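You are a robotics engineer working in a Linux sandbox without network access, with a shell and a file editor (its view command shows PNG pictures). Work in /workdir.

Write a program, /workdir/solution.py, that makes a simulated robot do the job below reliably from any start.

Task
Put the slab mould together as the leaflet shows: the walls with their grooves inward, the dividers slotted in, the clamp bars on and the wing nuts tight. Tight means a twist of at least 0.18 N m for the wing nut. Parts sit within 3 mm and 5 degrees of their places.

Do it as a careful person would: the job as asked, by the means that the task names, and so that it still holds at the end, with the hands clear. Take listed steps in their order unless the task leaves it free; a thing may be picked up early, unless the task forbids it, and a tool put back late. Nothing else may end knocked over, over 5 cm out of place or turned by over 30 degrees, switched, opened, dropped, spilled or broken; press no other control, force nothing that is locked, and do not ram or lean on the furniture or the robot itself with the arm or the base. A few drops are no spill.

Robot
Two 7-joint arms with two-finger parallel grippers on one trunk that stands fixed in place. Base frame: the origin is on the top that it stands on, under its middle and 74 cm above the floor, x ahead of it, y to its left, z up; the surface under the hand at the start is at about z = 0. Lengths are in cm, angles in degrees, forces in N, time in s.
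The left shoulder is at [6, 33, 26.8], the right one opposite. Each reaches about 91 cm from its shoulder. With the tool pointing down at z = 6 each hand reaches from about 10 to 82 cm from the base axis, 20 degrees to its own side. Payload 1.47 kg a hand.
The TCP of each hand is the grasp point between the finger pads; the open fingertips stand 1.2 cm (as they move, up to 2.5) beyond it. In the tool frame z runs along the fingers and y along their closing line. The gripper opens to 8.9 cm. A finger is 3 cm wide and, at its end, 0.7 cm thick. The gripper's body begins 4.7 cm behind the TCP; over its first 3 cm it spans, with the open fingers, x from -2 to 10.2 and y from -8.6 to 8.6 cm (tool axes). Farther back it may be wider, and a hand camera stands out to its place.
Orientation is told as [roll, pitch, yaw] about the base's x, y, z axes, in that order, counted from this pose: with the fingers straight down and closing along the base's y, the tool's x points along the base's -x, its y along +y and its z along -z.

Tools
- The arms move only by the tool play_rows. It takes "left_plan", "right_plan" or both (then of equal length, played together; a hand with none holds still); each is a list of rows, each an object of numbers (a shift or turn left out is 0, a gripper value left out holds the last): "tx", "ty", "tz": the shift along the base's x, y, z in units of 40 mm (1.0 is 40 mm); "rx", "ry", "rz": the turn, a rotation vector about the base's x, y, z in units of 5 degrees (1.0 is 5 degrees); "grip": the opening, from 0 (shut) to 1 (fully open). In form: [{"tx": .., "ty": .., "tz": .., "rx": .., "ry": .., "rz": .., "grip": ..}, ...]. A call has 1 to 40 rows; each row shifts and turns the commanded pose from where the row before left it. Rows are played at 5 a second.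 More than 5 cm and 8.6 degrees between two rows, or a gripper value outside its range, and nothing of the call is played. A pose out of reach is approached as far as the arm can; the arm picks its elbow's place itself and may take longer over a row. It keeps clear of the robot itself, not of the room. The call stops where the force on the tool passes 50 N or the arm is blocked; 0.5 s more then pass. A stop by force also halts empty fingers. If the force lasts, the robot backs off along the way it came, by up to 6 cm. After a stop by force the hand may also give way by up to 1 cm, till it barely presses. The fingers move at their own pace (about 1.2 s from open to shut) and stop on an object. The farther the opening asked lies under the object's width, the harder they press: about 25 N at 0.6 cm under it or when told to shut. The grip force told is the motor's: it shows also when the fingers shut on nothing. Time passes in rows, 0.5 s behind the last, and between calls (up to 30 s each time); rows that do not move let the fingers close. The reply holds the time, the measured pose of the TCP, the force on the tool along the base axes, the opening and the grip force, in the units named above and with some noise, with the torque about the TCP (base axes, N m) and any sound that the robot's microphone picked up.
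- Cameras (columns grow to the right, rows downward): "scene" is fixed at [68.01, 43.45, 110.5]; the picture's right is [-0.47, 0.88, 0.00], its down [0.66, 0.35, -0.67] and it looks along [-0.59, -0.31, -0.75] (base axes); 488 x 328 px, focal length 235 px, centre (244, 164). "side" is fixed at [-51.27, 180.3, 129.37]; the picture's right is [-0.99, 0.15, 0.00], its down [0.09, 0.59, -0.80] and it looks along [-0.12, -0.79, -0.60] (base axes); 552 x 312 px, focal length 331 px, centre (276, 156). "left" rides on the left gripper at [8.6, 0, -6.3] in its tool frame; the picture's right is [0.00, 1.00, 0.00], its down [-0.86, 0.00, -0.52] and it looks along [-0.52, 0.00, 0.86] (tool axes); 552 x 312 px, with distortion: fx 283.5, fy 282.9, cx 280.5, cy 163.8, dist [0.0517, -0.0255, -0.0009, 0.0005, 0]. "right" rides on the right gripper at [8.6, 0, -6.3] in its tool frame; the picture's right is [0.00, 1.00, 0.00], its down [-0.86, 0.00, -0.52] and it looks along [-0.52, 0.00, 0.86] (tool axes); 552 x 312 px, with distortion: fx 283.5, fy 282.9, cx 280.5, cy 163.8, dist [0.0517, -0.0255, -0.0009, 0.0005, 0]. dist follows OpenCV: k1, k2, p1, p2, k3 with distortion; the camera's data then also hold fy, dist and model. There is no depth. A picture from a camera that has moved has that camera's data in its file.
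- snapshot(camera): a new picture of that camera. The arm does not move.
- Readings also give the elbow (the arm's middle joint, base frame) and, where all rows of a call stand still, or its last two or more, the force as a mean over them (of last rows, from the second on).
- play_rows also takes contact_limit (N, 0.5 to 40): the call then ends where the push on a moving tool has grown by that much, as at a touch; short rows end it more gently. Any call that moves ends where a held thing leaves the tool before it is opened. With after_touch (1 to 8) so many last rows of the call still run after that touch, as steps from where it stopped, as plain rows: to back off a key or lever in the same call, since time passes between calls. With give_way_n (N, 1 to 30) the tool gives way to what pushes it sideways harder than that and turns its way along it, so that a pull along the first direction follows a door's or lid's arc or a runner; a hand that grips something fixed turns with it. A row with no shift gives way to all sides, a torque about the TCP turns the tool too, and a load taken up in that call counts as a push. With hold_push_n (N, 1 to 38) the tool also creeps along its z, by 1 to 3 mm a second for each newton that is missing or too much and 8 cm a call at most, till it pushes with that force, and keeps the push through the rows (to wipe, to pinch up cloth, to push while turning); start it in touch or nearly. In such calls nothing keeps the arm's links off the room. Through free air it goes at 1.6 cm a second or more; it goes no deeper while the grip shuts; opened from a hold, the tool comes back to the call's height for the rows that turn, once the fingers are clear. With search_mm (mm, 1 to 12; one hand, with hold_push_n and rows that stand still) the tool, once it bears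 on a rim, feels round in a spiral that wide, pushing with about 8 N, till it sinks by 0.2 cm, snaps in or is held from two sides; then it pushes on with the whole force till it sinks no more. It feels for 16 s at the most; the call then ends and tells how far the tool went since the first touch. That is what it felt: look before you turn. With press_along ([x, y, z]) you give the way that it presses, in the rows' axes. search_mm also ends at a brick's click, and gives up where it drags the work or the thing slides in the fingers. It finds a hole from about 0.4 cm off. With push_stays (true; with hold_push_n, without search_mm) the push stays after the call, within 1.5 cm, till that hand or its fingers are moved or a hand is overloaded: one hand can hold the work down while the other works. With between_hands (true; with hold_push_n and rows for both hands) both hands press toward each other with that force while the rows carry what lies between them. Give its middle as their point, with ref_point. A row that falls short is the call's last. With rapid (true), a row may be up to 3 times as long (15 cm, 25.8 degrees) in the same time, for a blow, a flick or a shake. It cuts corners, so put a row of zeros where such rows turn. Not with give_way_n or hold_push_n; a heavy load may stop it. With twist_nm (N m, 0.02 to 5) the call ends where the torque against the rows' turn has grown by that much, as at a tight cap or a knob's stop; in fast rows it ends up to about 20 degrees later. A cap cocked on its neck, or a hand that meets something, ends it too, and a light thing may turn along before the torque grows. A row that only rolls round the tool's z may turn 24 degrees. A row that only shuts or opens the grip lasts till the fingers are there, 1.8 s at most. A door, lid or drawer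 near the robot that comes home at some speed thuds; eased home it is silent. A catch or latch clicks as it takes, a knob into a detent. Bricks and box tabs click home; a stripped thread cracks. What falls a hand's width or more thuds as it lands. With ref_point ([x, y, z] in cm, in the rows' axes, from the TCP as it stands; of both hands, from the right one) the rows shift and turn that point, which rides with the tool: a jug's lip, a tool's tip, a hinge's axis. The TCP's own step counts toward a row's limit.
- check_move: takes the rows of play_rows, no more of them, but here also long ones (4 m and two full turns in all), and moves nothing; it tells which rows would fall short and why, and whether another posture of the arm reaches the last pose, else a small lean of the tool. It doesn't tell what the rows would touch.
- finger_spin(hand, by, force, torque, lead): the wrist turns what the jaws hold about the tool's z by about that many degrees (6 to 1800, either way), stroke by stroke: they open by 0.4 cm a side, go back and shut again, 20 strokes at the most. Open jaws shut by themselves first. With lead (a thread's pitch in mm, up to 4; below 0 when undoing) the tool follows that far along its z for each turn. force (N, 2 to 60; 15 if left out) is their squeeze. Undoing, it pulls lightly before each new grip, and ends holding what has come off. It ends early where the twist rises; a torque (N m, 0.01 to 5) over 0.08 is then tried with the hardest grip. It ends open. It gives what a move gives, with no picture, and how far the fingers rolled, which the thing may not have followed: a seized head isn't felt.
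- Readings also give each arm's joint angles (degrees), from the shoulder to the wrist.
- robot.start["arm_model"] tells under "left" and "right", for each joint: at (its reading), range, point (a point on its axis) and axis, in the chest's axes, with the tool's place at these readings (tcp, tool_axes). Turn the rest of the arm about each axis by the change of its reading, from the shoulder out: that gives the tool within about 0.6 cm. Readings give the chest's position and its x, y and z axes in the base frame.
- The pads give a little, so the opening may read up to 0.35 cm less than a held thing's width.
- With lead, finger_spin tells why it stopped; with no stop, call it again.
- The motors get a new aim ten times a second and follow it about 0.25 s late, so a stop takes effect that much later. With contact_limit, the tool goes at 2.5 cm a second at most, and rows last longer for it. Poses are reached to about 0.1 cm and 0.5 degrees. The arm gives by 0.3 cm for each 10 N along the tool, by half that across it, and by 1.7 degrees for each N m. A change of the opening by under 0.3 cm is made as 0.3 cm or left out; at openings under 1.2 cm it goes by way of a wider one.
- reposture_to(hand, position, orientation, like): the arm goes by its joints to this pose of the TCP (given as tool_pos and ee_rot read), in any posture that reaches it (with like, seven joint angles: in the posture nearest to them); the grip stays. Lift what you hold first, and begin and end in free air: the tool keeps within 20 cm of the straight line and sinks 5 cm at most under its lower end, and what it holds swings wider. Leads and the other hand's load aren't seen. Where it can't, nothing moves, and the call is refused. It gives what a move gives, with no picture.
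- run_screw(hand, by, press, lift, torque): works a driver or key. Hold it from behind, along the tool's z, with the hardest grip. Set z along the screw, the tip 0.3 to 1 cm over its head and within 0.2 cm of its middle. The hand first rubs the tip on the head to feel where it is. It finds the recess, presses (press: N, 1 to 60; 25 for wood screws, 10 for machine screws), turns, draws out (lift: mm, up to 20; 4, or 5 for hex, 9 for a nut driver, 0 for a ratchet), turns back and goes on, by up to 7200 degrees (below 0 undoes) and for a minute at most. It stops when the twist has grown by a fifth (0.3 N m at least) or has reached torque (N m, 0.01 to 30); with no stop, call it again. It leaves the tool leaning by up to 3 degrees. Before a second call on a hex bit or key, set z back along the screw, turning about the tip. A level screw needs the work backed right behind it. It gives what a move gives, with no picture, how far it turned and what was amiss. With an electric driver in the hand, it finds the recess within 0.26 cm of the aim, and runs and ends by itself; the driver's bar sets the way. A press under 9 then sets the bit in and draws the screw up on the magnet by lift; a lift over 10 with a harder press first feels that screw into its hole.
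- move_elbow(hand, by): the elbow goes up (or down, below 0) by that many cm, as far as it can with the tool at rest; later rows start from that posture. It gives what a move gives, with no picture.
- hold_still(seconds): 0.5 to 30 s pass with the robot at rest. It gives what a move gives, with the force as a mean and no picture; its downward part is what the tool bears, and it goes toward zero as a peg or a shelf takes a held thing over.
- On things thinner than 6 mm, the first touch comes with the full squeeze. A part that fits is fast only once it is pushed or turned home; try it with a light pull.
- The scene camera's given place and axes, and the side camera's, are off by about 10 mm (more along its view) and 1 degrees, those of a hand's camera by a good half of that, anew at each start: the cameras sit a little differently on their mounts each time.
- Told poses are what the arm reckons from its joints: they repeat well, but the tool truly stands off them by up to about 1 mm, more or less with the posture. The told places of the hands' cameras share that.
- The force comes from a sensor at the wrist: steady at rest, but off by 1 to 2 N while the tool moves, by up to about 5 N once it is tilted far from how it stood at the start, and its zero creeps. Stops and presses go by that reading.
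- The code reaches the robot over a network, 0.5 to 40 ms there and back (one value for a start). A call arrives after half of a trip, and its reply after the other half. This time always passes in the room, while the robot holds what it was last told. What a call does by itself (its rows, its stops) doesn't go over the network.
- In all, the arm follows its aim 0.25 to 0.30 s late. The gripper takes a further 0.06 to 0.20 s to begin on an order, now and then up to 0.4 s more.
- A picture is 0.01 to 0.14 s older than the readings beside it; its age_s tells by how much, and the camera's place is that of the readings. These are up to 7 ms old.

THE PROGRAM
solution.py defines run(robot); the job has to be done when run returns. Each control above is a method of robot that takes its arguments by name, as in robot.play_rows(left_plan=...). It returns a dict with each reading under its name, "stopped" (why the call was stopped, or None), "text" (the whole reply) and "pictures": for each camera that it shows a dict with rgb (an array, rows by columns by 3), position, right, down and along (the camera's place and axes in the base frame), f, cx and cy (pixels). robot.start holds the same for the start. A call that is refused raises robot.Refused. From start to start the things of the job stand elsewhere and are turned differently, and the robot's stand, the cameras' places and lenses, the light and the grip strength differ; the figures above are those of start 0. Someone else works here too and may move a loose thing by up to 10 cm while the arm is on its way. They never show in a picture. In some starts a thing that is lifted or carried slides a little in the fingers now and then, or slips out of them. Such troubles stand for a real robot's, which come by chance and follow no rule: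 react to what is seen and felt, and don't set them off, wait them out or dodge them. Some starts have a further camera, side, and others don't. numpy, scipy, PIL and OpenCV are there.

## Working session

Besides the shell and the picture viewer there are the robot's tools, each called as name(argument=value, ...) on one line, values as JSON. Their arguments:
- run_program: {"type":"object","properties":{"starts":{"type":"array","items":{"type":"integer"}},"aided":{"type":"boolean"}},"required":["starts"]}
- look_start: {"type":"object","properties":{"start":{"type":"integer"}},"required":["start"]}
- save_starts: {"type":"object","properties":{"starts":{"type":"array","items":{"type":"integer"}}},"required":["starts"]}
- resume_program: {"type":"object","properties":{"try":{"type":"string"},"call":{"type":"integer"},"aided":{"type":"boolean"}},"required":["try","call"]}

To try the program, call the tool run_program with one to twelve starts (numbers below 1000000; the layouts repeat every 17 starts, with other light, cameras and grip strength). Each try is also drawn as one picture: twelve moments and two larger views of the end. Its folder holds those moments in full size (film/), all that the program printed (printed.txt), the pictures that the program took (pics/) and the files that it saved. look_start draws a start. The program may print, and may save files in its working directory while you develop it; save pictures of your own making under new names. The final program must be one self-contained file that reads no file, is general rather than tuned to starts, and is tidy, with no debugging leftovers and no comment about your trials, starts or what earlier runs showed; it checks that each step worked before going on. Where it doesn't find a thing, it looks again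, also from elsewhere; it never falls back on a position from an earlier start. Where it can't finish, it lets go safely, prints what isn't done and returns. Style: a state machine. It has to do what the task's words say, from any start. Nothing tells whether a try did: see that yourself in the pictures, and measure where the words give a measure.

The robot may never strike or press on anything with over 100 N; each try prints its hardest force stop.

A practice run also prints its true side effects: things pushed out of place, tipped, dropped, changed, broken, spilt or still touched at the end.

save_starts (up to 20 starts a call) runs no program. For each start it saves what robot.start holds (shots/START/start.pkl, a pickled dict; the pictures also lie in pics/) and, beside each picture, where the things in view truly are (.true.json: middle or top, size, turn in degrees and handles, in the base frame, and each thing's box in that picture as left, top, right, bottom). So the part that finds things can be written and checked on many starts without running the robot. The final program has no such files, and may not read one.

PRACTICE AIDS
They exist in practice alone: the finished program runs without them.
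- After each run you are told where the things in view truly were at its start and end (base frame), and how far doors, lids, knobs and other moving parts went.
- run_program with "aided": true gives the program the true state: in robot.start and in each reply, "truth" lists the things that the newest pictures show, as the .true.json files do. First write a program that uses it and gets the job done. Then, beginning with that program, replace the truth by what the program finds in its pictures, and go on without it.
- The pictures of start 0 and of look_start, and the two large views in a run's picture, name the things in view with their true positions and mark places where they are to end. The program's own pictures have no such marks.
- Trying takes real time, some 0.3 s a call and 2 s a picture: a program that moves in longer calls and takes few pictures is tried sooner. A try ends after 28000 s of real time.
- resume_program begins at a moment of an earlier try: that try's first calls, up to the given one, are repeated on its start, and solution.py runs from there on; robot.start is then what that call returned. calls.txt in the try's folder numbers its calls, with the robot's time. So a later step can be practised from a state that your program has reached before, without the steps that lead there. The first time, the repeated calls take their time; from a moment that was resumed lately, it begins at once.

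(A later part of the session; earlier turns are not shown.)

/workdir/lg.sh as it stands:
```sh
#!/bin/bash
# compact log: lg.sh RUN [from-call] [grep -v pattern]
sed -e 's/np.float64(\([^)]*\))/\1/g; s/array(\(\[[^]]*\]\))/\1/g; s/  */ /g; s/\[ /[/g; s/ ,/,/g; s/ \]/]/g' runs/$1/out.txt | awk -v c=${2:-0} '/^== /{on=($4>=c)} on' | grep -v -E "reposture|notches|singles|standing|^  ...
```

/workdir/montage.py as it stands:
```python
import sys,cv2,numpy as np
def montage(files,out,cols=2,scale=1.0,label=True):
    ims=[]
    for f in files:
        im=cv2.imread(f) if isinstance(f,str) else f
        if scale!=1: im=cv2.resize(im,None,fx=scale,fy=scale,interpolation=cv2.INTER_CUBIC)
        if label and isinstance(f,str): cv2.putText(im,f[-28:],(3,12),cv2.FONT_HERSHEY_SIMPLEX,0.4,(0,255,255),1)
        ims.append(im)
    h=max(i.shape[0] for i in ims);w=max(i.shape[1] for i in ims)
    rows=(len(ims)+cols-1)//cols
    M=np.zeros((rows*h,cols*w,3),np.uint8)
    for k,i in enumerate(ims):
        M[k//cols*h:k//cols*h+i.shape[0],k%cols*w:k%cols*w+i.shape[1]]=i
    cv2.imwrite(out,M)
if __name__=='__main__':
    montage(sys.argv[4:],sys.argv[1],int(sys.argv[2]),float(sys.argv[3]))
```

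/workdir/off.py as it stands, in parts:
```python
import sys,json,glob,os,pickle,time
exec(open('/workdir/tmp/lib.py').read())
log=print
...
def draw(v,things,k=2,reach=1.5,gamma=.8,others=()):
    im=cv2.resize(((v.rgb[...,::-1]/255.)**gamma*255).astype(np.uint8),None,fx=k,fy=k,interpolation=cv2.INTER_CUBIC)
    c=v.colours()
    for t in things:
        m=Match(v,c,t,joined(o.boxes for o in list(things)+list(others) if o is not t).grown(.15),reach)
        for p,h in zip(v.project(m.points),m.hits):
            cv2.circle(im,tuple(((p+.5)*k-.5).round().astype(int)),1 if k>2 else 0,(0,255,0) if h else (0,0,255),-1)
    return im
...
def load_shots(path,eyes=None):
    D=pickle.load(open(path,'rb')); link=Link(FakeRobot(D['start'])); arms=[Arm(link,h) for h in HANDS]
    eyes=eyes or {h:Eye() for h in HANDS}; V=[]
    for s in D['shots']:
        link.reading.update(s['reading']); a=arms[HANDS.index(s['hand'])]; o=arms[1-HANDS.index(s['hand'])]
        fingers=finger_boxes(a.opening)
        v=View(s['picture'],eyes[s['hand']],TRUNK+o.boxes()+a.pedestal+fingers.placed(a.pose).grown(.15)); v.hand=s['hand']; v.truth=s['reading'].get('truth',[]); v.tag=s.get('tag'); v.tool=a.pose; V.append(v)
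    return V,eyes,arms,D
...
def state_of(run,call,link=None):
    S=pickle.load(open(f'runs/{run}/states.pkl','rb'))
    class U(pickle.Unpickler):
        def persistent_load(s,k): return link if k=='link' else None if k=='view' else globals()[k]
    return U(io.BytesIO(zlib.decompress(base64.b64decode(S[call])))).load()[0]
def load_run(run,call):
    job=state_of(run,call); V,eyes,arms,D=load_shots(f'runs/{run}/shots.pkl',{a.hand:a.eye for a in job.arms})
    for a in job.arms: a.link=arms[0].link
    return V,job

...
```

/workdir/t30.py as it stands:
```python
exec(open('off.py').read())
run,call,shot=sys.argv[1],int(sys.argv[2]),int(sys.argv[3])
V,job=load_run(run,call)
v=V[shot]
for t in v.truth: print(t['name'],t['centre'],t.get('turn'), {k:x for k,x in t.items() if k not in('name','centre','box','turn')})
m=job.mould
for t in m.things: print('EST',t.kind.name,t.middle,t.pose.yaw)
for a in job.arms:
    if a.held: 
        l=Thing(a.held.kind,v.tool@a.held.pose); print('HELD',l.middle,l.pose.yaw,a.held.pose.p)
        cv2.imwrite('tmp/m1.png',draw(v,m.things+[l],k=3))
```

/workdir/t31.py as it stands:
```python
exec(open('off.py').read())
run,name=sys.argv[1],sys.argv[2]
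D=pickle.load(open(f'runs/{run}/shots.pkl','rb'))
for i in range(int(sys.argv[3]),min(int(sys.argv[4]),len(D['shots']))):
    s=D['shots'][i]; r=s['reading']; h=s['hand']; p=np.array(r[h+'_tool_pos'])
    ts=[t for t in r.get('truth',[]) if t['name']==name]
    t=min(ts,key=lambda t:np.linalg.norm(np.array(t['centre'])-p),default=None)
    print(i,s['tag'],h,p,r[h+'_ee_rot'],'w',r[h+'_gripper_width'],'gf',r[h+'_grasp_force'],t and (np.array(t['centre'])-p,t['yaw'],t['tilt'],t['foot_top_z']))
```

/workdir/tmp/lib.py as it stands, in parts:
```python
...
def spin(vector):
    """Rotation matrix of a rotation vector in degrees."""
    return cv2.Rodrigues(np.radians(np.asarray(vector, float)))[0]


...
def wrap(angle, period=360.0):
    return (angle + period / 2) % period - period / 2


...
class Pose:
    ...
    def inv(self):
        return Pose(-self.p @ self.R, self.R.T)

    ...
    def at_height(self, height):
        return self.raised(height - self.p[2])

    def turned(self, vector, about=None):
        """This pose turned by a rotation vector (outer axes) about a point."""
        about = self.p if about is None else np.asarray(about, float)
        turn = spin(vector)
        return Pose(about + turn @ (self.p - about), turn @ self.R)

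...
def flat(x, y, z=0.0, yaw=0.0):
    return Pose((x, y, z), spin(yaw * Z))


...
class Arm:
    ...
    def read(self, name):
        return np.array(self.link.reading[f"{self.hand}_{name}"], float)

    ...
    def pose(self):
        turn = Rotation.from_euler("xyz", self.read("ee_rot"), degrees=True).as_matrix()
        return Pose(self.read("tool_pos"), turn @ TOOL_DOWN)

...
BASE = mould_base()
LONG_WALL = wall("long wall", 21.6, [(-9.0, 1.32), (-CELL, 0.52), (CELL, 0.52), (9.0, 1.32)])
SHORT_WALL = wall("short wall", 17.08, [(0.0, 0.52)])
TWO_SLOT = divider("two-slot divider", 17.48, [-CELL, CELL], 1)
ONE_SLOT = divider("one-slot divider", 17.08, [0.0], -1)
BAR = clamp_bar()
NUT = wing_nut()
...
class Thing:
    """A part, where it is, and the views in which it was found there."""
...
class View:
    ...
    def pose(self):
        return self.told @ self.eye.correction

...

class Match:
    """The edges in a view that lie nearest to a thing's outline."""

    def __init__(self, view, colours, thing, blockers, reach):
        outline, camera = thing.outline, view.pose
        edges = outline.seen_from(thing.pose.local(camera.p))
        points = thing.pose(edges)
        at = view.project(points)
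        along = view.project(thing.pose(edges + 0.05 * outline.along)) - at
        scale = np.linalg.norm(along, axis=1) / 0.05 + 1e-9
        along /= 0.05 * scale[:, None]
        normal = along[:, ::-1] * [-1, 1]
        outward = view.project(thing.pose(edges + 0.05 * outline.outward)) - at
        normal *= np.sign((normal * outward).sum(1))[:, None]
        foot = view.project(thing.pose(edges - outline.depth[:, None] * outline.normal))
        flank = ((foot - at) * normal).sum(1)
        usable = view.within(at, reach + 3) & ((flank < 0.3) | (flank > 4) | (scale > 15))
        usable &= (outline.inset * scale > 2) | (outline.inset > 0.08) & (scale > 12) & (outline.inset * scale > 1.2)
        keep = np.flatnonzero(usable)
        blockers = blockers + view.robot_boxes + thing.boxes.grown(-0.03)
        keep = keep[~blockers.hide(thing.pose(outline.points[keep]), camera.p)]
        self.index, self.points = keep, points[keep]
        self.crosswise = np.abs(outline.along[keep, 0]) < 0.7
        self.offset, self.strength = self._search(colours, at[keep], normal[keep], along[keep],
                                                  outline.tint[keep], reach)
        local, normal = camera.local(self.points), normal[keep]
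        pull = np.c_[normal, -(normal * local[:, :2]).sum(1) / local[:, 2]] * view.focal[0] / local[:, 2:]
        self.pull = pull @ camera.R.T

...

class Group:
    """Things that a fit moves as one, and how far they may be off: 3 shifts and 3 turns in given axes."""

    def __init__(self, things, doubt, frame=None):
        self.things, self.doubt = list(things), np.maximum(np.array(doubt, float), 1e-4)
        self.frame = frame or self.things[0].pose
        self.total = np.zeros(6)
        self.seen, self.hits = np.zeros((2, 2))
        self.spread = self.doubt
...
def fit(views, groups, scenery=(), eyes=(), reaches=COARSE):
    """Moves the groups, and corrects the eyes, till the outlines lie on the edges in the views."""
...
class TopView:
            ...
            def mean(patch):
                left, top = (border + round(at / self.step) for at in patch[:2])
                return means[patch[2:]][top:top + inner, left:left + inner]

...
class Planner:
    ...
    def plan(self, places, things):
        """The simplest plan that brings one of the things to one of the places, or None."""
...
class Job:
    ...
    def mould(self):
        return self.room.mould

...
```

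View /workdir/tmp/m1.png

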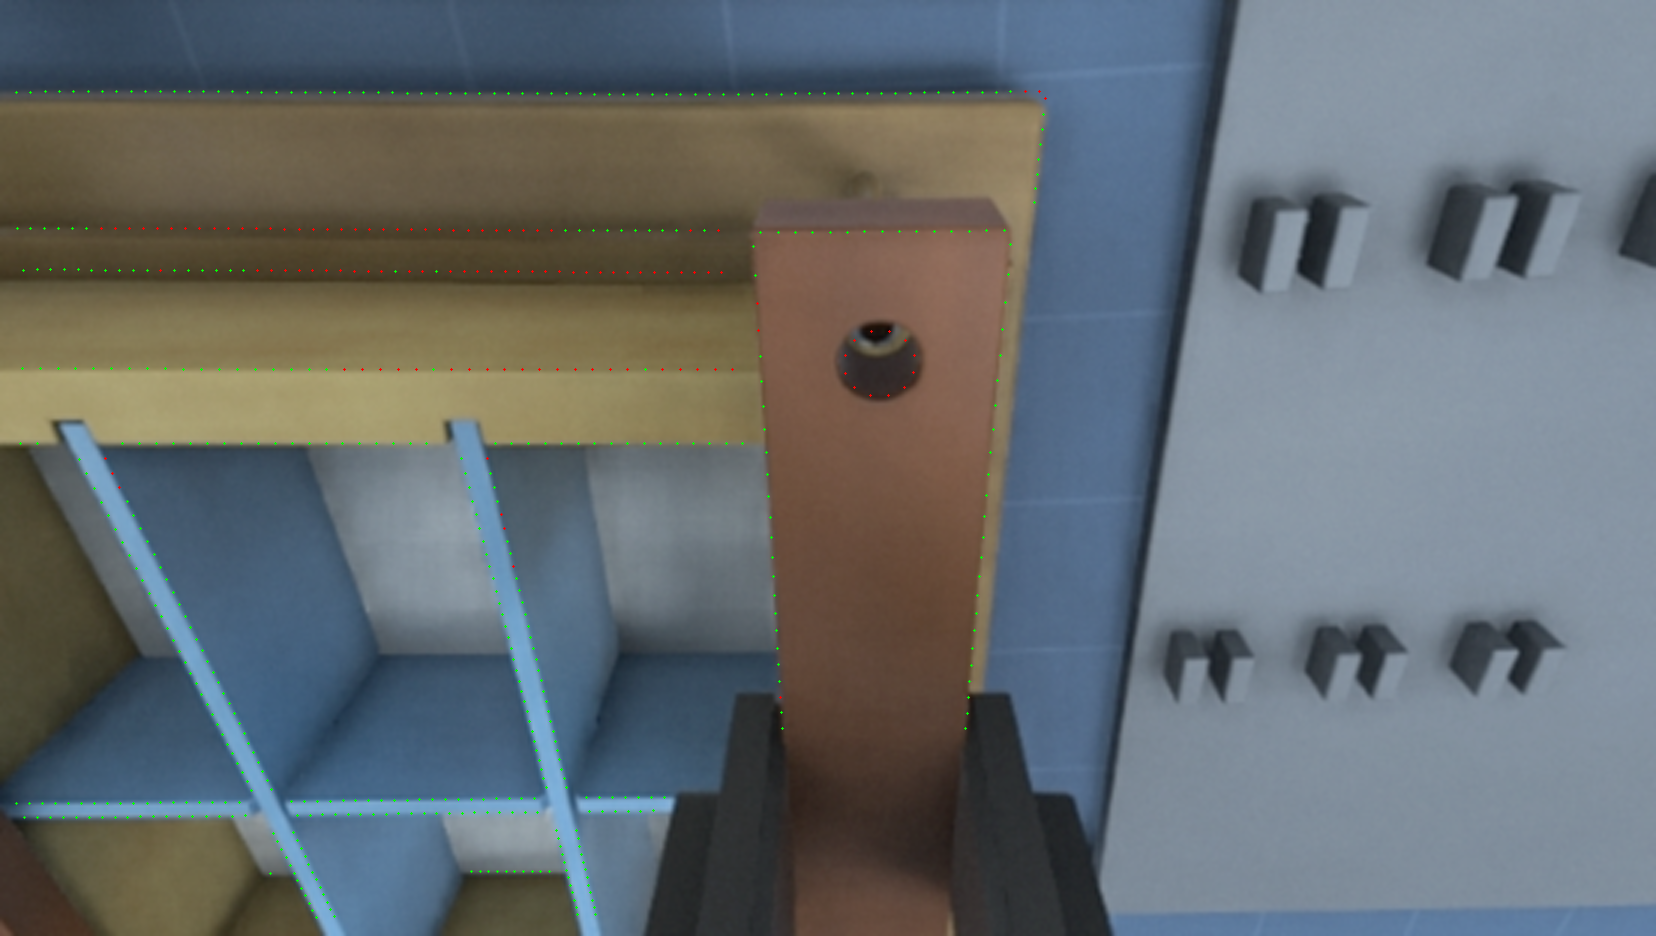

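```bash
cd /workdir && python t30.py 028_start33 384 60 | grep -E "EST|HELD|base|wall|divider" | cut -c1-150; python t31.py 028_start33 "one-slot divider" 57 66; python - <<'E'
import re,glob
for s in (17,20,21,23,24,28,33):
    out=[];n=0;kind=''
    for l in open(f'/workdir/runs/028_start{s}/out.txt'):
        if l.startswith('  plan'): kind=l.split('[')[0].strip()[5:10]
        if l.startswith('== seat'): n=0;p=0
        if l.startswith('   peck'): n+=1
        if l.startswith('   pressed'): p+=1
        if l.startswith(('== let_go','== run_down')): out.append(f'{kind}:{n}/{p}')
        if 'did not go in' in l: out.append(f'{kind}:X')
    print(s,' '.join(out))
E
```

```text
slab mould base [33.4, -32.1, 4.7] None {'size': [24.4, 24.8, 9.4], 'yaw': -92.0, 'tilt': 0, 'foot_top_z': [0.0, 9.4]}
long wall [42.2, -32.5, 4.5] None {'size': [21.6, 1.2, 5.0], 'yaw': 88.0, 'tilt': 0, 'foot_top_z': [2.0, 7.0]}
short wall [33.1, -41.2, 4.5] None {'size': [17.1, 1.2, 5.0], 'yaw': -2.0, 'tilt': 0, 'foot_top_z': [2.0, 7.0]}
one-slot divider [36.9, -53.8, 3.0] None {'size': [17.1, 0.4, 4.4], 'yaw': -180.0, 'tilt': 0, 'foot_top_z': [0.8, 5.2]}
long wall [24.6, -31.8, 4.5] None {'size': [21.6, 1.2, 5.0], 'yaw': -92.0, 'tilt': 0, 'foot_top_z': [2.0, 7.0]}
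short wall [33.8, -23.2, 4.5] None {'size': [17.1, 1.2, 5.0], 'yaw': 178.0, 'tilt': 0, 'foot_top_z': [2.0, 7.0]}
one-slot divider [33.8, -29.3, 9.4] None {'size': [17.1, 0.4, 4.4], 'yaw': 178.0, 'tilt': 3, 'foot_top_z': [6.7, 12.1]}
two-slot divider [33.4, -32.1, 4.8] None {'size': [17.5, 0.4, 4.4], 'yaw': 88.0, 'tilt': 0, 'foot_top_z': [2.6, 7.0]}
EST base [ 33.634 -32.157   0.936] 87.54212926910172
EST long wall [ 24.732 -31.838   4.436] -92.47388656586678
EST long wall [ 42.333 -32.565   4.436] 87.50549418600689
EST short wall [ 33.949 -23.162   4.436] 177.59781916568997
EST short wall [ 33.137 -41.249   4.436] -2.6852408843619155
EST two-slot divider [ 33.578 -32.249   4.736] -92.48273675666259
HELD [ 33.715 -29.326   9.719] -2.363571684621543 [-2.727 -0.054  4.196]
57 hover right [ 39.38 -57.48  11.99] [0.2, -0.1, -179.9] w 1.89 gf 0.0 (array([-2.48, -0.02, -8.99]), -180.0, 0, [0.8, 5.2])
58 line_up right [ 36.15 -29.35  16.06] [-0.2, 0.5, 177.9] w 0.41 gf 21.9 (array([-2.65,  0.15, -1.96]), 178.0, 0, [11.9, 16.3])
59 line_up right [ 36.15 -29.48  11.63] [0.0, 0.3, 177.6] w 0.41 gf 21.9 (array([-2.55,  0.18, -2.23]), 178.0, 3, [6.7, 12.0])
60 line_up right [ 36.43 -29.49  11.72] [0.0, 0.1, 177.7] w 0.41 gf 22.1 (array([-2.63,  0.19, -2.32]), 178.0, 3, [6.7, 12.1])
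61 line_up right [ 36.41 -29.46  16.05] [0.1, 0.1, 177.7] w 0.41 gf 22.6 (array([-2.61,  0.16, -2.25]), 178.0, 3, [11.2, 16.4])
62 line_up right [ 36.34 -29.49  11.58] [-0.1, 0.0, 177.9] w 0.41 gf 21.3 (array([-2.64,  0.19, -2.28]), 178.0, 3, [6.7, 11.9])
63 line_up right [ 36.32 -29.49  11.58] [-0.1, 0.0, 177.9] w 0.41 gf 22.1 (array([-2.62,  0.19, -2.28]), 178.0, 3, [6.7, 11.9])
64 let_go right [ 36.03 -29.39  13.67] [0.1, -0.2, 178.3] w 8.88 gf 0.2 (array([-2.43, -0.01, -8.87]), 178.0, 0, [2.6, 7.0])
65 hover right [ 39.37 -53.74  12.  ] [0.1, 0.0, 179.8] w 1.92 gf 0.0 (array([-2.47, -0.06, -9.  ]), -180.0, 0, [0.8, 5.2])
17 long :1/1 long :1/1 short:1/1 short:1/1 two-s:1/1 one-s:1/1 one-s:1/1 clamp:1/1 clamp:5/1 wing :1/1 wing :1/1 wing :1/1 wing :7/1
20 long :1/1 long :1/1 short:1/1 short:1/1 two-s:1/1 one-s:2/1 one-s:1/1 clamp:5/1 clamp:5/1 wing :1/1 wing :1/1 wing :16/1 wing :1/1
21 long :1/1 long :1/1 short:1/1 short:1/1
23 long :1/1 long :1/1 short:1/1 short:1/1 two-s:3/1 one-s:1/1 one-s:1/1 clamp:1/1 clamp:1/1 wing :1/1 wing :1/1 wing :2/1 wing :1/1
24 long :1/1 long :1/1 short:1/1 short:1/1 two-s:1/1 one-s:1/1 one-s:1/1 clamp:1/1 clamp:1/1 wing :4/1 wing :3/1 wing :3/1 wing :1/1
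28 long :1/1 long :2/1 short:1/1 short:7/15 two-s:1/1 one-s:1/1 one-s:1/1 clamp:X clamp:X clamp:X clamp:10/1 clamp:10/1 wing :13/1 wing :5/1 wing :4/1 wing :5/1
33 long :1/1 long :1/1 short:1/1 short:1/1 two-s:1/1 one-s:X one-s:5/21 one-s:1/1 clamp:1/1 clamp:X clamp:X clamp:X clamp:X clamp:X clamp:X clamp:X clamp:X clamp:X
```

View /workdir/tmp/m1.png

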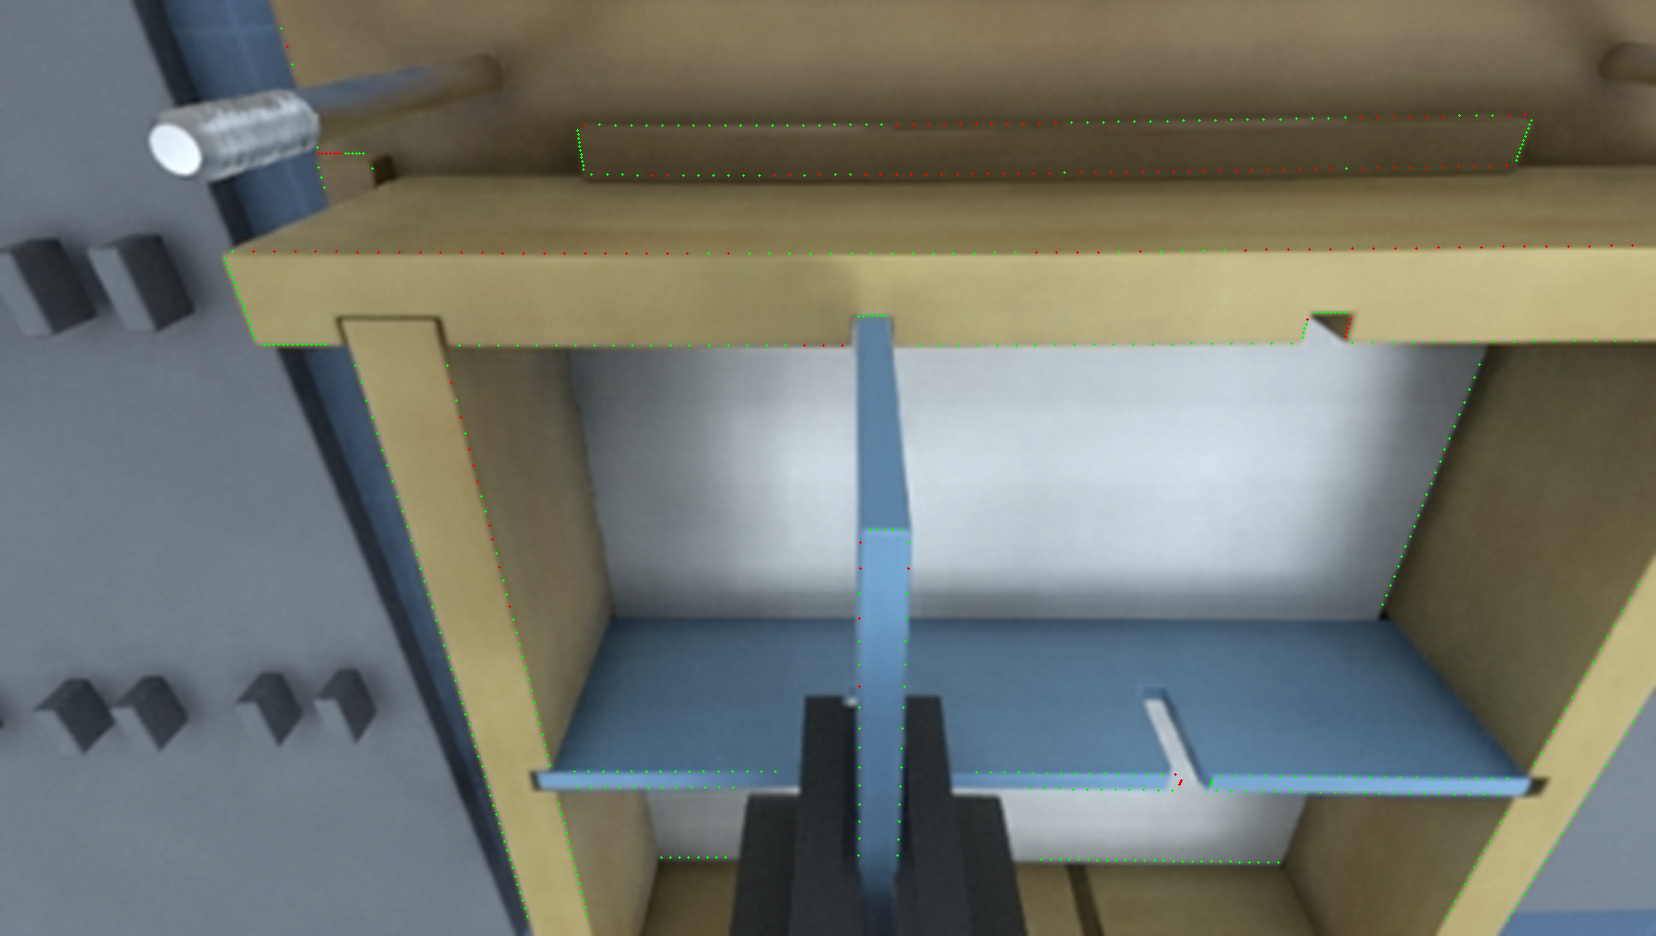

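```bash
cd /workdir && cat > t33.py <<'E'
# collect line-up cases: view, mould, held, truth
exec(open('off.py').read())
log=lambda *a:None
import re
cases=[]
for s in (17,18,19,20,21,22,23,24,25,28,30,33):
    run=f'028_start{s}'
    calls=[(int(m[1]),int(m[2])) for m in re.finditer(r'== seat call (\d+) .* shot (\d+)',open(f'runs/{run}/out.txt').read())]
    V=None
    for call,shot in calls:
        job=state_of(run,call)
        if V is None: V,eyes,arms,D=load_shots(f'runs/{run}/shots.pkl',{a.hand:a.eye for a in job.arms})
        v=V[shot-1]; arm=job.plan.holds[0].arm; load=Thing(arm.held.kind,v.tool@arm.held.pose)
        tb=[t for t in v.truth if t['name']=='slab mould base']
        th=min([t for t in v.truth if t['name']==load.kind.name],key=lambda t:np.linalg.norm(t['centre']-load.middle),default=None)
        if not tb or not th: continue
        cases.append((s,call,shot,v,job,load,tb[0],th))
def errs(c,base):
    s,call,shot,v,job,load,tb,th=c
    eb=(base.p-tb['centre'])@v.tool.R; eh=(load.middle-th['centre'])@v.tool.R
    return eb[:2],eh[:2]
if __name__=='__main__':
  for c in cases:
    eb,eh=errs(c,c[4].mould.base.pose); print(c[0],c[1],c[2],c[3].hand,c[5].kind.name[:6],'base',eb.round(2),'held',eh.round(2),'rel',(eh-eb).round(2),'tilt',c[7]['tilt'],'*' if abs(eh-eb).max()>.14 else '')
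E
python t33.py | cut -c1-120 | awk '/\*/ || /clamp/'
```

```text
17 466 71 right clamp  base [-0.01 -0.04] held [-0.02 -0.03] rel [-0.01  0.01] tilt 1 
17 518 76 right clamp  base [ 0.14 -0.09] held [-0.06 -0.  ] rel [-0.19  0.08] tilt 1 *
17 1037 116 right wing n base [ 0.05 -0.18] held [0.06 0.06] rel [0.01 0.24] tilt 3 *
20 507 76 right clamp  base [0.06 0.07] held [-0.08  0.13] rel [-0.14  0.06] tilt 0 *
20 576 81 right clamp  base [0.13 0.08] held [0.   0.07] rel [-0.13 -0.01] tilt 1 
20 971 105 right wing n base [0.17 0.08] held [-0.03  0.03] rel [-0.2  -0.05] tilt 3 *
23 493 76 right clamp  base [0.05 0.02] held [0.   0.03] rel [-0.04  0.01] tilt 0 
23 530 81 right clamp  base [-0.    0.03] held [-0.04 -0.  ] rel [-0.04 -0.03] tilt 1 
23 755 99 left wing n base [ 0.03 -0.01] held [-0.11  0.01] rel [-0.14  0.01] tilt 0 *
23 1041 116 right wing n base [ 0.03 -0.15] held [-0.04  0.03] rel [-0.07  0.18] tilt 1 *
24 204 42 right long w base [ 0.87 -0.09] held [-0.11 -0.08] rel [-0.97  0.  ] tilt 0 *
24 518 72 right clamp  base [-0.05  0.06] held [-0.07  0.07] rel [-0.02  0.01] tilt 1 
24 611 81 right clamp  base [-0.09  0.05] held [-0.06  0.07] rel [0.04 0.02] tilt 0 
24 686 88 left wing n base [-0.05  0.06] held [ 0.11 -0.03] rel [ 0.16 -0.09] tilt 1 *
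24 986 121 right wing n base [-0.15 -0.02] held [0.04 0.04] rel [0.19 0.06] tilt 1 *
28 644 87 right clamp  base [ 0.26 -0.07] held [ 0.09 -0.1 ] rel [-0.16 -0.03] tilt 1 *
28 755 90 right clamp  base [ 0.28 -0.08] held [ 0.09 -0.08] rel [-0.18 -0.  ] tilt 0 *
28 858 93 right clamp  base [ 0.29 -0.08] held [ 0.08 -0.05] rel [-0.21  0.03] tilt 0 *
28 943 96 right clamp  base [ 0.29 -0.08] held [ 0.05 -0.08] rel [-0.24 -0.  ] tilt 0 *
28 1051 101 right clamp  base [ 0.23 -0.02] held [ 0.03 -0.04] rel [-0.2  -0.01] tilt 0 *
28 1195 108 right wing n base [0.02 0.18] held [ 0.1  -0.04] rel [ 0.08 -0.22] tilt 3 *
33 189 41 right long w base [0.93 0.1 ] held [0.   0.13] rel [-0.93  0.03] tilt 0 *
33 384 61 right one-sl base [0.23 0.05] held [-0.08  0.03] rel [-0.31 -0.02] tilt 3 *
33 544 64 right one-sl base [0.16 0.12] held [-0.03  0.04] rel [-0.2  -0.08] tilt 3 *
33 723 74 right clamp  base [0.1  0.01] held [0.11 0.04] rel [0.01 0.03] tilt 1 
33 811 83 right clamp  base [0.32 0.07] held [ 0.04 -0.02] rel [-0.28 -0.09] tilt 0 *
33 911 86 right clamp  base [0.29 0.08] held [ 0.05 -0.02] rel [-0.24 -0.11] tilt 1 *
33 997 89 right clamp  base [0.32 0.09] held [ 0.03 -0.  ] rel [-0.3  -0.09] tilt 0 *
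33 1086 92 right clamp  base [0.29 0.1 ] held [0.05 0.05] rel [-0.24 -0.05] tilt 0 *
33 1176 95 right clamp  base [0.31 0.09] held [0.03 0.1 ] rel [-0.29  0.01] tilt 0 *
33 1256 98 right clamp  base [0.32 0.08] held [-0.14  0.01] rel [-0.47 -0.07] tilt 0 *
33 1343 101 right clamp  base [0.29 0.08] held [-0.12  0.09] rel [-0.41  0.01] tilt 0 *
33 1424 104 right clamp  base [0.32 0.08] held [-0.11 -0.02] rel [-0.43 -0.1 ] tilt 0 *
33 1498 107 right clamp  base [0.32 0.08] held [-0.04  0.02] rel [-0.36 -0.07] tilt 0 *
```

```bash
cd /workdir && python t30.py 028_start33 189 40 | grep -E "EST|HELD|base|long wall" | cut -c1-150;  W=150 ./lg.sh 028_start33 150 | sed -n 1,40p; grep -E "singles" runs/028_start33/out.txt | head -8 | sed -e 's/np.float64//g'
```

```text
slab mould base [33.4, -32.1, 4.7] None {'size': [24.4, 24.8, 9.4], 'yaw': -92.0, 'tilt': 0, 'foot_top_z': [0.0, 9.4]}
long wall [42.2, -32.5, 4.5] None {'size': [21.6, 1.2, 5.0], 'yaw': 88.0, 'tilt': 0, 'foot_top_z': [2.0, 7.0]}
long wall [24.6, -31.7, 5.7] None {'size': [21.6, 1.2, 5.0], 'yaw': -92.0, 'tilt': 0, 'foot_top_z': [3.2, 8.3]}
EST base [ 33.506 -32.153   0.975] 87.61027286297926
EST long wall [ 42.287 -32.531   4.475] 87.59701899805546
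HELD [ 24.734 -31.69    5.771] -92.10873520295624 [-1.151  0.039  4.926]
== let_go call 153 real 402 clock 334.6 shot 36
 press long wall [6.476 -0.004 7.473] 0.13 [-0.3 0.2 0.6]
 mould q 0.89 n 661 [-0.043 0.044 0.025 -0.154 0.022 0.06] [0.004 0.003 0.006 0.02 0.029 0.015]
 long wall [-0.002 0.007 -0.] 0.00
== choose call 162 real 412 clock 347.4 shot 37
 plan long wall [36.048 -15.041 3.268] [('right', [-2.125, 0., 4.77], [0.208, 0., -0.978], 6.5, [0., 8.8, 2.], 0)] [] None
== hover call 162 real 412 clock 347.4 shot 37
 refit q 1.00 0.99 [204. 68.] [0.035 0.008 -0.028 0. 0. 0.009] [0.005 0.003 0.008 0. 0. 0.019]
 relocated [36.013 -15.049 3.24] [-0.035 -0.008 -0.028] [-0. -0. 0.009]
== pick_up call 166 real 417 clock 354.4 shot 38
 down False ([-0.028, 0.054, 0.125], [0.051, -0.048, -0.17])
 gripped 1.18 1.2 ([-0.038, 0.044, 0.115], [-0.047, -0.047, -0.049])
== line_up call 171 real 424 clock 362.7 shot 38
 refit q 0.69 0.75 [82. 30.] [0.043 0.017 -0. -0. -0. -0.034] [0.002 0.006 0. 0. 0. 0.056]
 mould q 0.99 n 285 [0.07 -0.047 0.072 -0.05 -0.069 -0.198] [0.013 0.006 0.009 0.054 0.048 0.051]
 rest True -0.077 ([-0.8, 0.5, 0.8], [-0.13, -0.12, 0.02])
 refit q 0.46 0.62 [82. 30.] [-0.118 0.018 -0. -0. -0. 0.404] [0.002 0.008 0. 0. 0. 0.067]
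 mould q 1.00 n 169 [0.006 0.071 0.028 -0.121 -0.023 0.172] [0.015 0.008 0.016 0.052 0.06 0.044]
 line up ([-0.085, -0.008, -0.075], [0.1, -0.004, 0.238])
 refit q 0.53 0.62 [83. 30.] [-0.055 0.012 -0. -0. -0. 0.304] [0.002 0.007 0. 0. 0. 0.062]
 mould q 1.00 n 149 [-0.015 -0.004 0.027 -0.105 -0.014 0.003] [0.015 0.008 0.016 0.056 0.062 0.046]
 line up ([-0.006, -0.097, 0.004], [0.004, 0.098, -0.281])
== seat call 189 real 451 clock 386.2 shot 41
 peck (0, 0, 0) [0.03 0.019 1.109] 0.06
 at -0.46 [0.041 -0.009 0.339]
 pressed [0. 0.] 0.09 [[-0.645, -1.328, 1.], [0.127, 0.065, 0.05]]
== let_go call 194 real 460 clock 394.6 shot 41
 press long wall [5.966 0.002 7.728] 0.037 [-0.8 0.3 0.7]
 mould q 0.94 n 679 [0.002 -0.039 0.06 -0.218 -0.088 -0.037] [0.007 0.003 0.007 0.023 0.031 0.015]
 long wall [-0.006 -0.006 -0.] 0.02
 long wall [-0.002 -0.023 -0.] 0.03
== choose call 203 real 471 clock 407.7 shot 42
 plan short wall [36.025 -4.996 3.256] [('left', [-1.5, 0., 4.825], [0., 0., -1.], 0.6, [9., 0., 2.], 0)] [] None
== hover call 203 real 472 clock 407.7 shot 42
 refit q 1.00 0.98 [138. 46.] [0.02 0.073 -0.003 -0. -0. 0.096] [0.005 0.003 0.01 0. 0. 0.033]
 relocated [36.005 -5.069 3.253] [-0.02 -0.073 -0.003] [0. 0. 0.096]
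== pick_up call 214 real 490 clock 436.5 shot 43
 down False ([-0.012, -0.031, 0.003], [0.092, -0.066, -0.069])
 gripped 1.18 1.2 ([-0.002, -0.031, -0.007], [0.092, -0.066, -0.069])
== line_up call 219 real 497 clock 444.9 shot 43
   singles [('base', (0.96), 442, [-0.0, -0.0, -0.003])]
   singles [('base', (0.91), 114, [-0.0, -0.0, 0.002])]
   singles [('base', (0.88), 111, [-0.0, 0.0, 0.001])]
   singles [('base', (0.84), 448, [0.001, -0.001, 0.003]), ('long ', (1.0), 213, [-0.002, 0.001, 0.005])]
   singles [('base', (0.99), 176, [0.001, 0.001, -0.005]), ('long ', (0.97), 109, [-0.003, -0.005, -0.015])]
   singles [('base', (1.0), 169, [0.0, 0.0, 0.002]), ('long ', (0.0), 0, [0.0, 0.0, 0.0])]
   singles [('base', (1.0), 149, [0.0, -0.0, 0.003]), ('long ', (0.0), 0, [0.0, 0.0, 0.0])]
   singles [('base', (0.85), 326, [-0.0, 0.013, -0.014]), ('long ', (1.0), 272, [0.001, 0.001, 0.002]), ('long ', (1.0), 85, [0.009, -0.029, 0.03])]
```

View /workdir/tmp/m1.png

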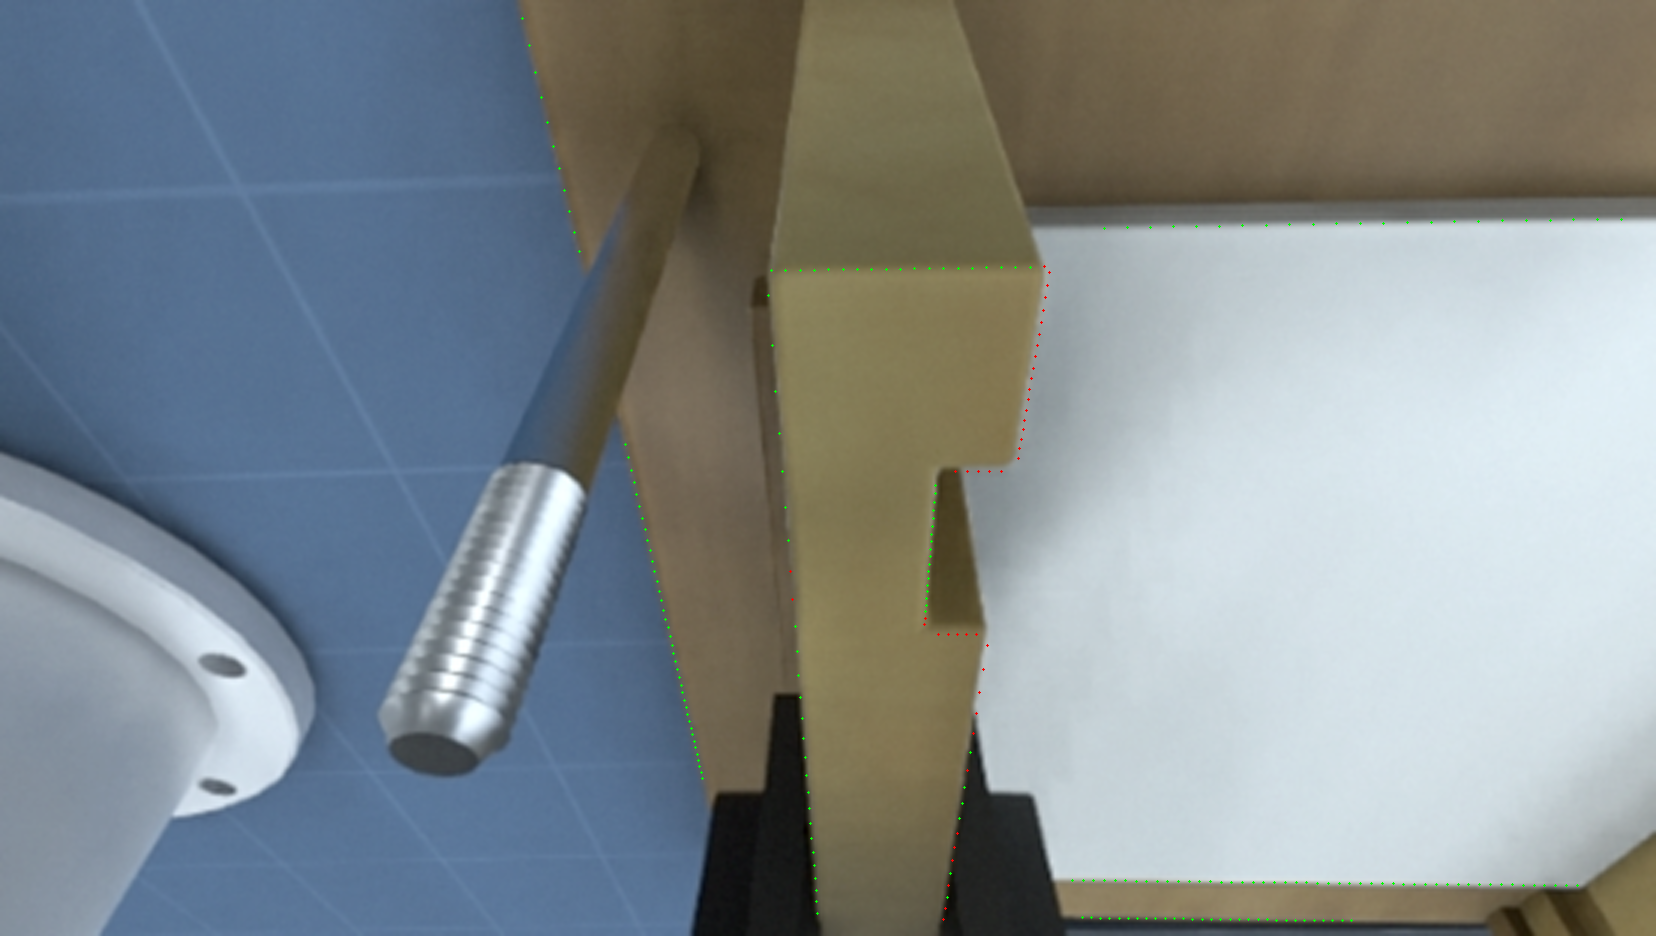

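```bash
cd /workdir && cat > t34.py <<'E'
src=open('t33.py').read().split("def errs")[0]
exec(src)
import copy
lib=open('tmp/lib.py').read()
M0=Match
def variant(old,new):
    g=dict(globals()); code=lib[lib.index('class Match'):lib.index('class Group')]
    assert old in code; exec(code.replace(old,new),g); return g['Match']
U='((flank < 0.3) | (flank > 4) | (scale > 15))'
VAR={'cur':M0,'f4':variant(U,'((flank < 0.3) | (flank > 4))'),'f6':variant(U,'((flank < 0.3) | (flank > 6))'),'f8':variant(U,'((flank < 0.6) | (flank > 8))')}
def refit_whole(c,nobase=False,prior=(0.08,0.07)):
    s,call,shot,v,job,load,tb,th=c; m=job.mould
    base=m.base.pose.at_height(m.level)
    things=[Thing(BASE,base)]+[Thing(p.kind,base@p.pose.turned(wrap((base.inv()@p.thing.pose).yaw-p.pose.yaw+45,360)//90*90*Z if p.kind is not NUT else 0*Z)) for p in m.places if p.thing]
    use=things[1:] if nobase and len(things)>4 else things
    g=Group(use,(.3,.3,prior[0],prior[1],prior[1],1),base)
    fit([v],[g],job.room.loose+[load]+([things[0]] if use is not things else []))
    if use is not things:
        p=[p for p in m.places if p.thing][0]; things[0].pose=things[1].pose@(base.inv()@(base@p.pose)).inv()
    return things[0].pose,g
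def rel(c,base):
    s,call,shot,v,job,load,tb,th=c; R=spin(v.tool.yaw*Z)
    z=load.pose.p[2]-base.p[2]; at=base(base.local(load.middle)*[1,1,0]+(z*Z)); # where the mould frame puts the held part's axis
    local=base.local(load.pose.p)*[1,1,0]; shift=base(local+z*Z)-(flat(*base.p,base.yaw)(local+z*Z))
    eb=((base.p+0*shift-tb['centre'])*[1,1,0])@R; eh=((load.middle-th['centre'])*[1,1,0])@R
    return np.r_[eb[:2],eh[:2]]
def report(name,E):
    E=np.array(E); out=name.ljust(14)
    for kinds in ((LONG_WALL,),(SHORT_WALL,),(ONE_SLOT,TWO_SLOT),(BAR,),(NUT,)):
        k=np.array([c[5].kind in kinds and c[7]['tilt']<3+9*(c[5].kind is NUT) for c in cases]); r=E[k,2:]-E[k,:2]
        out+=' | %s n%d mean %5.2f %5.2f rms %.2f %.2f base %.2f %.2f'%(kinds[0].name[:4],k.sum(),*r.mean(0),*np.sqrt((r**2).mean(0)),*np.sqrt((E[k,:2]**2).mean(0)))
    print(out.replace(' | ','\n   '),flush=True)
if __name__=='__main__':
  cases=[c for c in cases if not(c[0]==33 and c[1]>1000)]
  report('as run',[rel(c,c[4].mould.base.pose) for c in cases])
  for n,Mv in VAR.items():
    Match=Mv
    report(n,[rel(c,refit_whole(c)[0]) for c in cases])
  Match=VAR['f6']
  report('f6 nobase',[rel(c,refit_whole(c,True)[0]) for c in cases])
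E
time python t34.py
```

```text
as run        
   long n24 mean -0.01 -0.02 rms 0.05 0.05 base 0.07 0.08
   shor n17 mean -0.03  0.02 rms 0.06 0.04 base 0.07 0.06
   one- n17 mean -0.01 -0.00 rms 0.06 0.06 base 0.10 0.08
   clam n17 mean -0.14  0.01 rms 0.17 0.05 base 0.21 0.07
   wing n20 mean -0.02  0.01 rms 0.10 0.10 base 0.07 0.08
cur           
   long n24 mean -0.01 -0.02 rms 0.05 0.05 base 0.07 0.08
   shor n17 mean -0.02  0.03 rms 0.06 0.04 base 0.06 0.06
   one- n17 mean -0.02  0.00 rms 0.07 0.06 base 0.10 0.07
   clam n17 mean -0.05  0.03 rms 0.07 0.06 base 0.09 0.07
   wing n20 mean -0.01  0.02 rms 0.12 0.10 base 0.09 0.09
f4            
   long n24 mean -0.00 -0.02 rms 0.05 0.05 base 0.07 0.08
   shor n17 mean -0.02  0.03 rms 0.05 0.04 base 0.06 0.06
   one- n17 mean -0.02  0.00 rms 0.07 0.06 base 0.10 0.07
   clam n17 mean -0.06  0.03 rms 0.07 0.05 base 0.11 0.07
   wing n20 mean -0.01  0.03 rms 0.12 0.10 base 0.09 0.09
f6            
   long n24 mean -0.00 -0.02 rms 0.05 0.05 base 0.07 0.08
   shor n17 mean -0.02  0.03 rms 0.05 0.04 base 0.06 0.06
   one- n17 mean -0.02  0.00 rms 0.07 0.06 base 0.10 0.07
   clam n17 mean -0.05  0.03 rms 0.06 0.06 base 0.10 0.07
   wing n20 mean  0.00  0.02 rms 0.10 0.10 base 0.06 0.09
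f8            
   long n24 mean -0.00 -0.02 rms 0.05 0.05 base 0.07 0.08
   shor n17 mean -0.02  0.03 rms 0.06 0.04 base 0.06 0.06
   one- n17 mean -0.02  0.00 rms 0.06 0.06 base 0.10 0.07
   clam n17 mean -0.05  0.03 rms 0.06 0.06 base 0.10 0.07
   wing n20 mean -0.00  0.02 rms 0.10 0.10 base 0.06 0.09
f6 nobase     
   long n24 mean -0.00 -0.02 rms 0.05 0.05 base 0.07 0.08
   shor n17 mean -0.02  0.03 rms 0.05 0.04 base 0.06 0.06
   one- n17 mean -0.02  0.00 rms 0.07 0.06 base 0.10 0.07
   clam n17 mean -0.03  0.05 rms 0.04 0.07 base 0.07 0.08
   wing n20 mean  0.01  0.02 rms 0.10 0.11 base 0.07 0.10
real	0m51.162s
user	0m50.955s
sys	0m0.215s
```

```bash
cd /workdir && for s in 17 19 20 21 23 24 28; do echo "--- $s"; grep -n -E "^==|TROUBLE|refit" runs/028_start$s/out.txt | sed -e 's/  */ /g' | awk '/^[0-9]+:== /{st=$0} /refit/{rf=$0} /TROUBLE/{ if (!(($0 ~ /did not meet/) || ($0 ~ /fell short/ && n++>1))) {print st; if ($0 ~ /not where|slipped|does not sit/) print "    " rf; print "    " $0}}' | cut -c1-160 | head -40; done
```

```text
--- 17
643:== pick_up call 967 real 2013 clock 1877.0 shot 106
    641: refit nut q 0.83 1 (array([-0.003, 0.017, -0.001]), array([-0. , 0. , -0.859]))
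    646: TROUBLE the wing nut slipped out of the left hand
--- 19
135:== pick_up call 232 real 493 clock 433.1 shot 43
    133: refit q 1.00 0.98 [137. 46.] [-0.076 0.027 -0.054 0. -0. 0.187] [0.006 0.003 0.01 0. 0. 0.037]
    138: TROUBLE the short wall slipped out of the right hand
168:== pick_up call 271 real 567 clock 529.6 shot 48
    166: refit q 1.00 0.98 [137. 46.] [-0.064 0.046 -0.003 0. 0. 0.054] [0.006 0.003 0.01 0. 0. 0.035]
    171: TROUBLE the short wall slipped out of the right hand
--- 20
316:== hover call 459 real 822 clock 793.1 shot 67
    320: refit q 0.15 0.05 [190. 17.] [ 0.02 0.039 -0. -0. 0. 0.281] [0.998 0.014 0.03 0. 0. 0.115]
    321: TROUBLE the clamp bar is not where it was
--- 21
187:== let_go call 272 real 564 clock 520.4 shot 51
    189: TROUBLE the right hand did not arrive: stopped in row 1 (right hand): the force on the tool passed its limit at 50 N (the readings are from after the s
293:== hover call 355 real 724 clock 704.0 shot 69
    305: TROUBLE the right hand did not arrive: it fell short
313:== hover call 379 real 762 clock 758.2 shot 69
    316: refit q 0.38 0.07 [134. 28.] [ 0.269 -0.142 -0. 0. 0. 0.534] [0.06 0.008 0.03 0. 0. 0.084]
    317: TROUBLE the short wall is not where it was
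318:== search_near call 383 real 764 clock 762.1 shot 70
    321: TROUBLE the right hand did not arrive: it fell short
--- 23
316:== hover call 443 real 823 clock 779.3 shot 67
    320: refit q 0.89 0.21 [182. 17.] [-0.064 -0.013 0. 0. -0. -0.021] [0.014 0.003 0.022 0. 0. 0.025]
    321: TROUBLE the clamp bar is not where it was
422:== pick_up call 554 real 995 clock 975.9 shot 83
    420: refit nut q 0.86 1 (array([ 0.017, -0.073, 0.001]), array([-0. , 0. , 0.331]))
    425: TROUBLE the wing nut slipped out of the right hand
--- 24
58:== make_room call 117 real 329 clock 261.5 shot 32
    64: TROUBLE the right hand did not arrive: it fell short
486:== pick_up call 756 real 1478 clock 1382.9 shot 89
    489: TROUBLE the fingers missed the wing nut
497:== pick_up call 767 real 1492 clock 1402.5 shot 90
    500: TROUBLE the fingers missed the wing nut
512:== pick_up call 780 real 1511 clock 1424.1 shot 92
    515: TROUBLE the fingers missed the wing nut
--- 28
237:== hover call 412 real 792 clock 737.6 shot 52
    238: refit q 0.87 0.30 [124. 28.] [-0.109 0.024 0.001 -0. -0. 0.066] [0.013 0.003 0.023 0. 0. 0.036]
    239: TROUBLE the two-slot divider is not where it was
309:== hover call 500 real 960 clock 899.6 shot 68
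    311: refit q 0.33 0.60 [86. 8.] [ 0.014 0.461 0.007 0. 0. -1.231] [0.029 0.008 0.024 0. 0. 0.073]
    312: TROUBLE the one-slot divider is not where it was
426:== seat call 644 real 1169 clock 1132.8 shot 87
    449: TROUBLE the clamp bar did not go in
466:== seat call 755 real 1294 clock 1272.4 shot 90
    489: TROUBLE the clamp bar did not go in
505:== seat call 858 real 1418 clock 1401.1 shot 93
    528: TROUBLE the clamp bar did not go in
729:== pick_up call 1333 real 2149 clock 2118.2 shot 109
    732: TROUBLE the wing nut did not come free
949:== pick_up call 1725 real 2942 clock 2925.8 shot 136
    951: TROUBLE the fingers met something at the wing nut
```

```bash
cd /workdir && cat > t35.py <<'E'
exec(open('off.py').read())
ims=[]
for run,call,shot in eval(sys.argv[1]):
    V,job=load_run(run,call); v=V[shot]; t=job.plan.thing
    th=min([u for u in v.truth if u['name']==t.kind.name],key=lambda u:np.linalg.norm(u['centre']-t.middle),default=None)
    print(run,t.kind.name,t.middle,t.pose.yaw,th and (th['centre'],th['yaw'],th['tilt']))
    ims.append(draw(v,[t],k=2,others=job.room.things))
montage(ims,'tmp/m1.png',2)
E
python t35.py "[('028_start20',459,67),('028_start23',443,67),('028_start28',412,52),('028_start28',500,68)]"
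```

```text
028_start20 clamp bar [ 32.855 -32.484   1.442] -0.06544293801547092 ([35.9, -31.8, 1.4], 180.0, 0)
028_start23 clamp bar [ 32.774 -38.791   1.389] 0.1805414236671775 ([32.8, -38.8, 1.4], -180.0, 0)
028_start28 two-slot divider [ 34.485 -40.15    2.893] 0.0031322983953001216 ([34.4, -40.2, 3.0], 180.0, 0)
028_start28 one-slot divider [ 34.447 -47.57    2.921] 0.009931338668898424 ([34.4, -47.2, 3.0], -180.0, 4)
```

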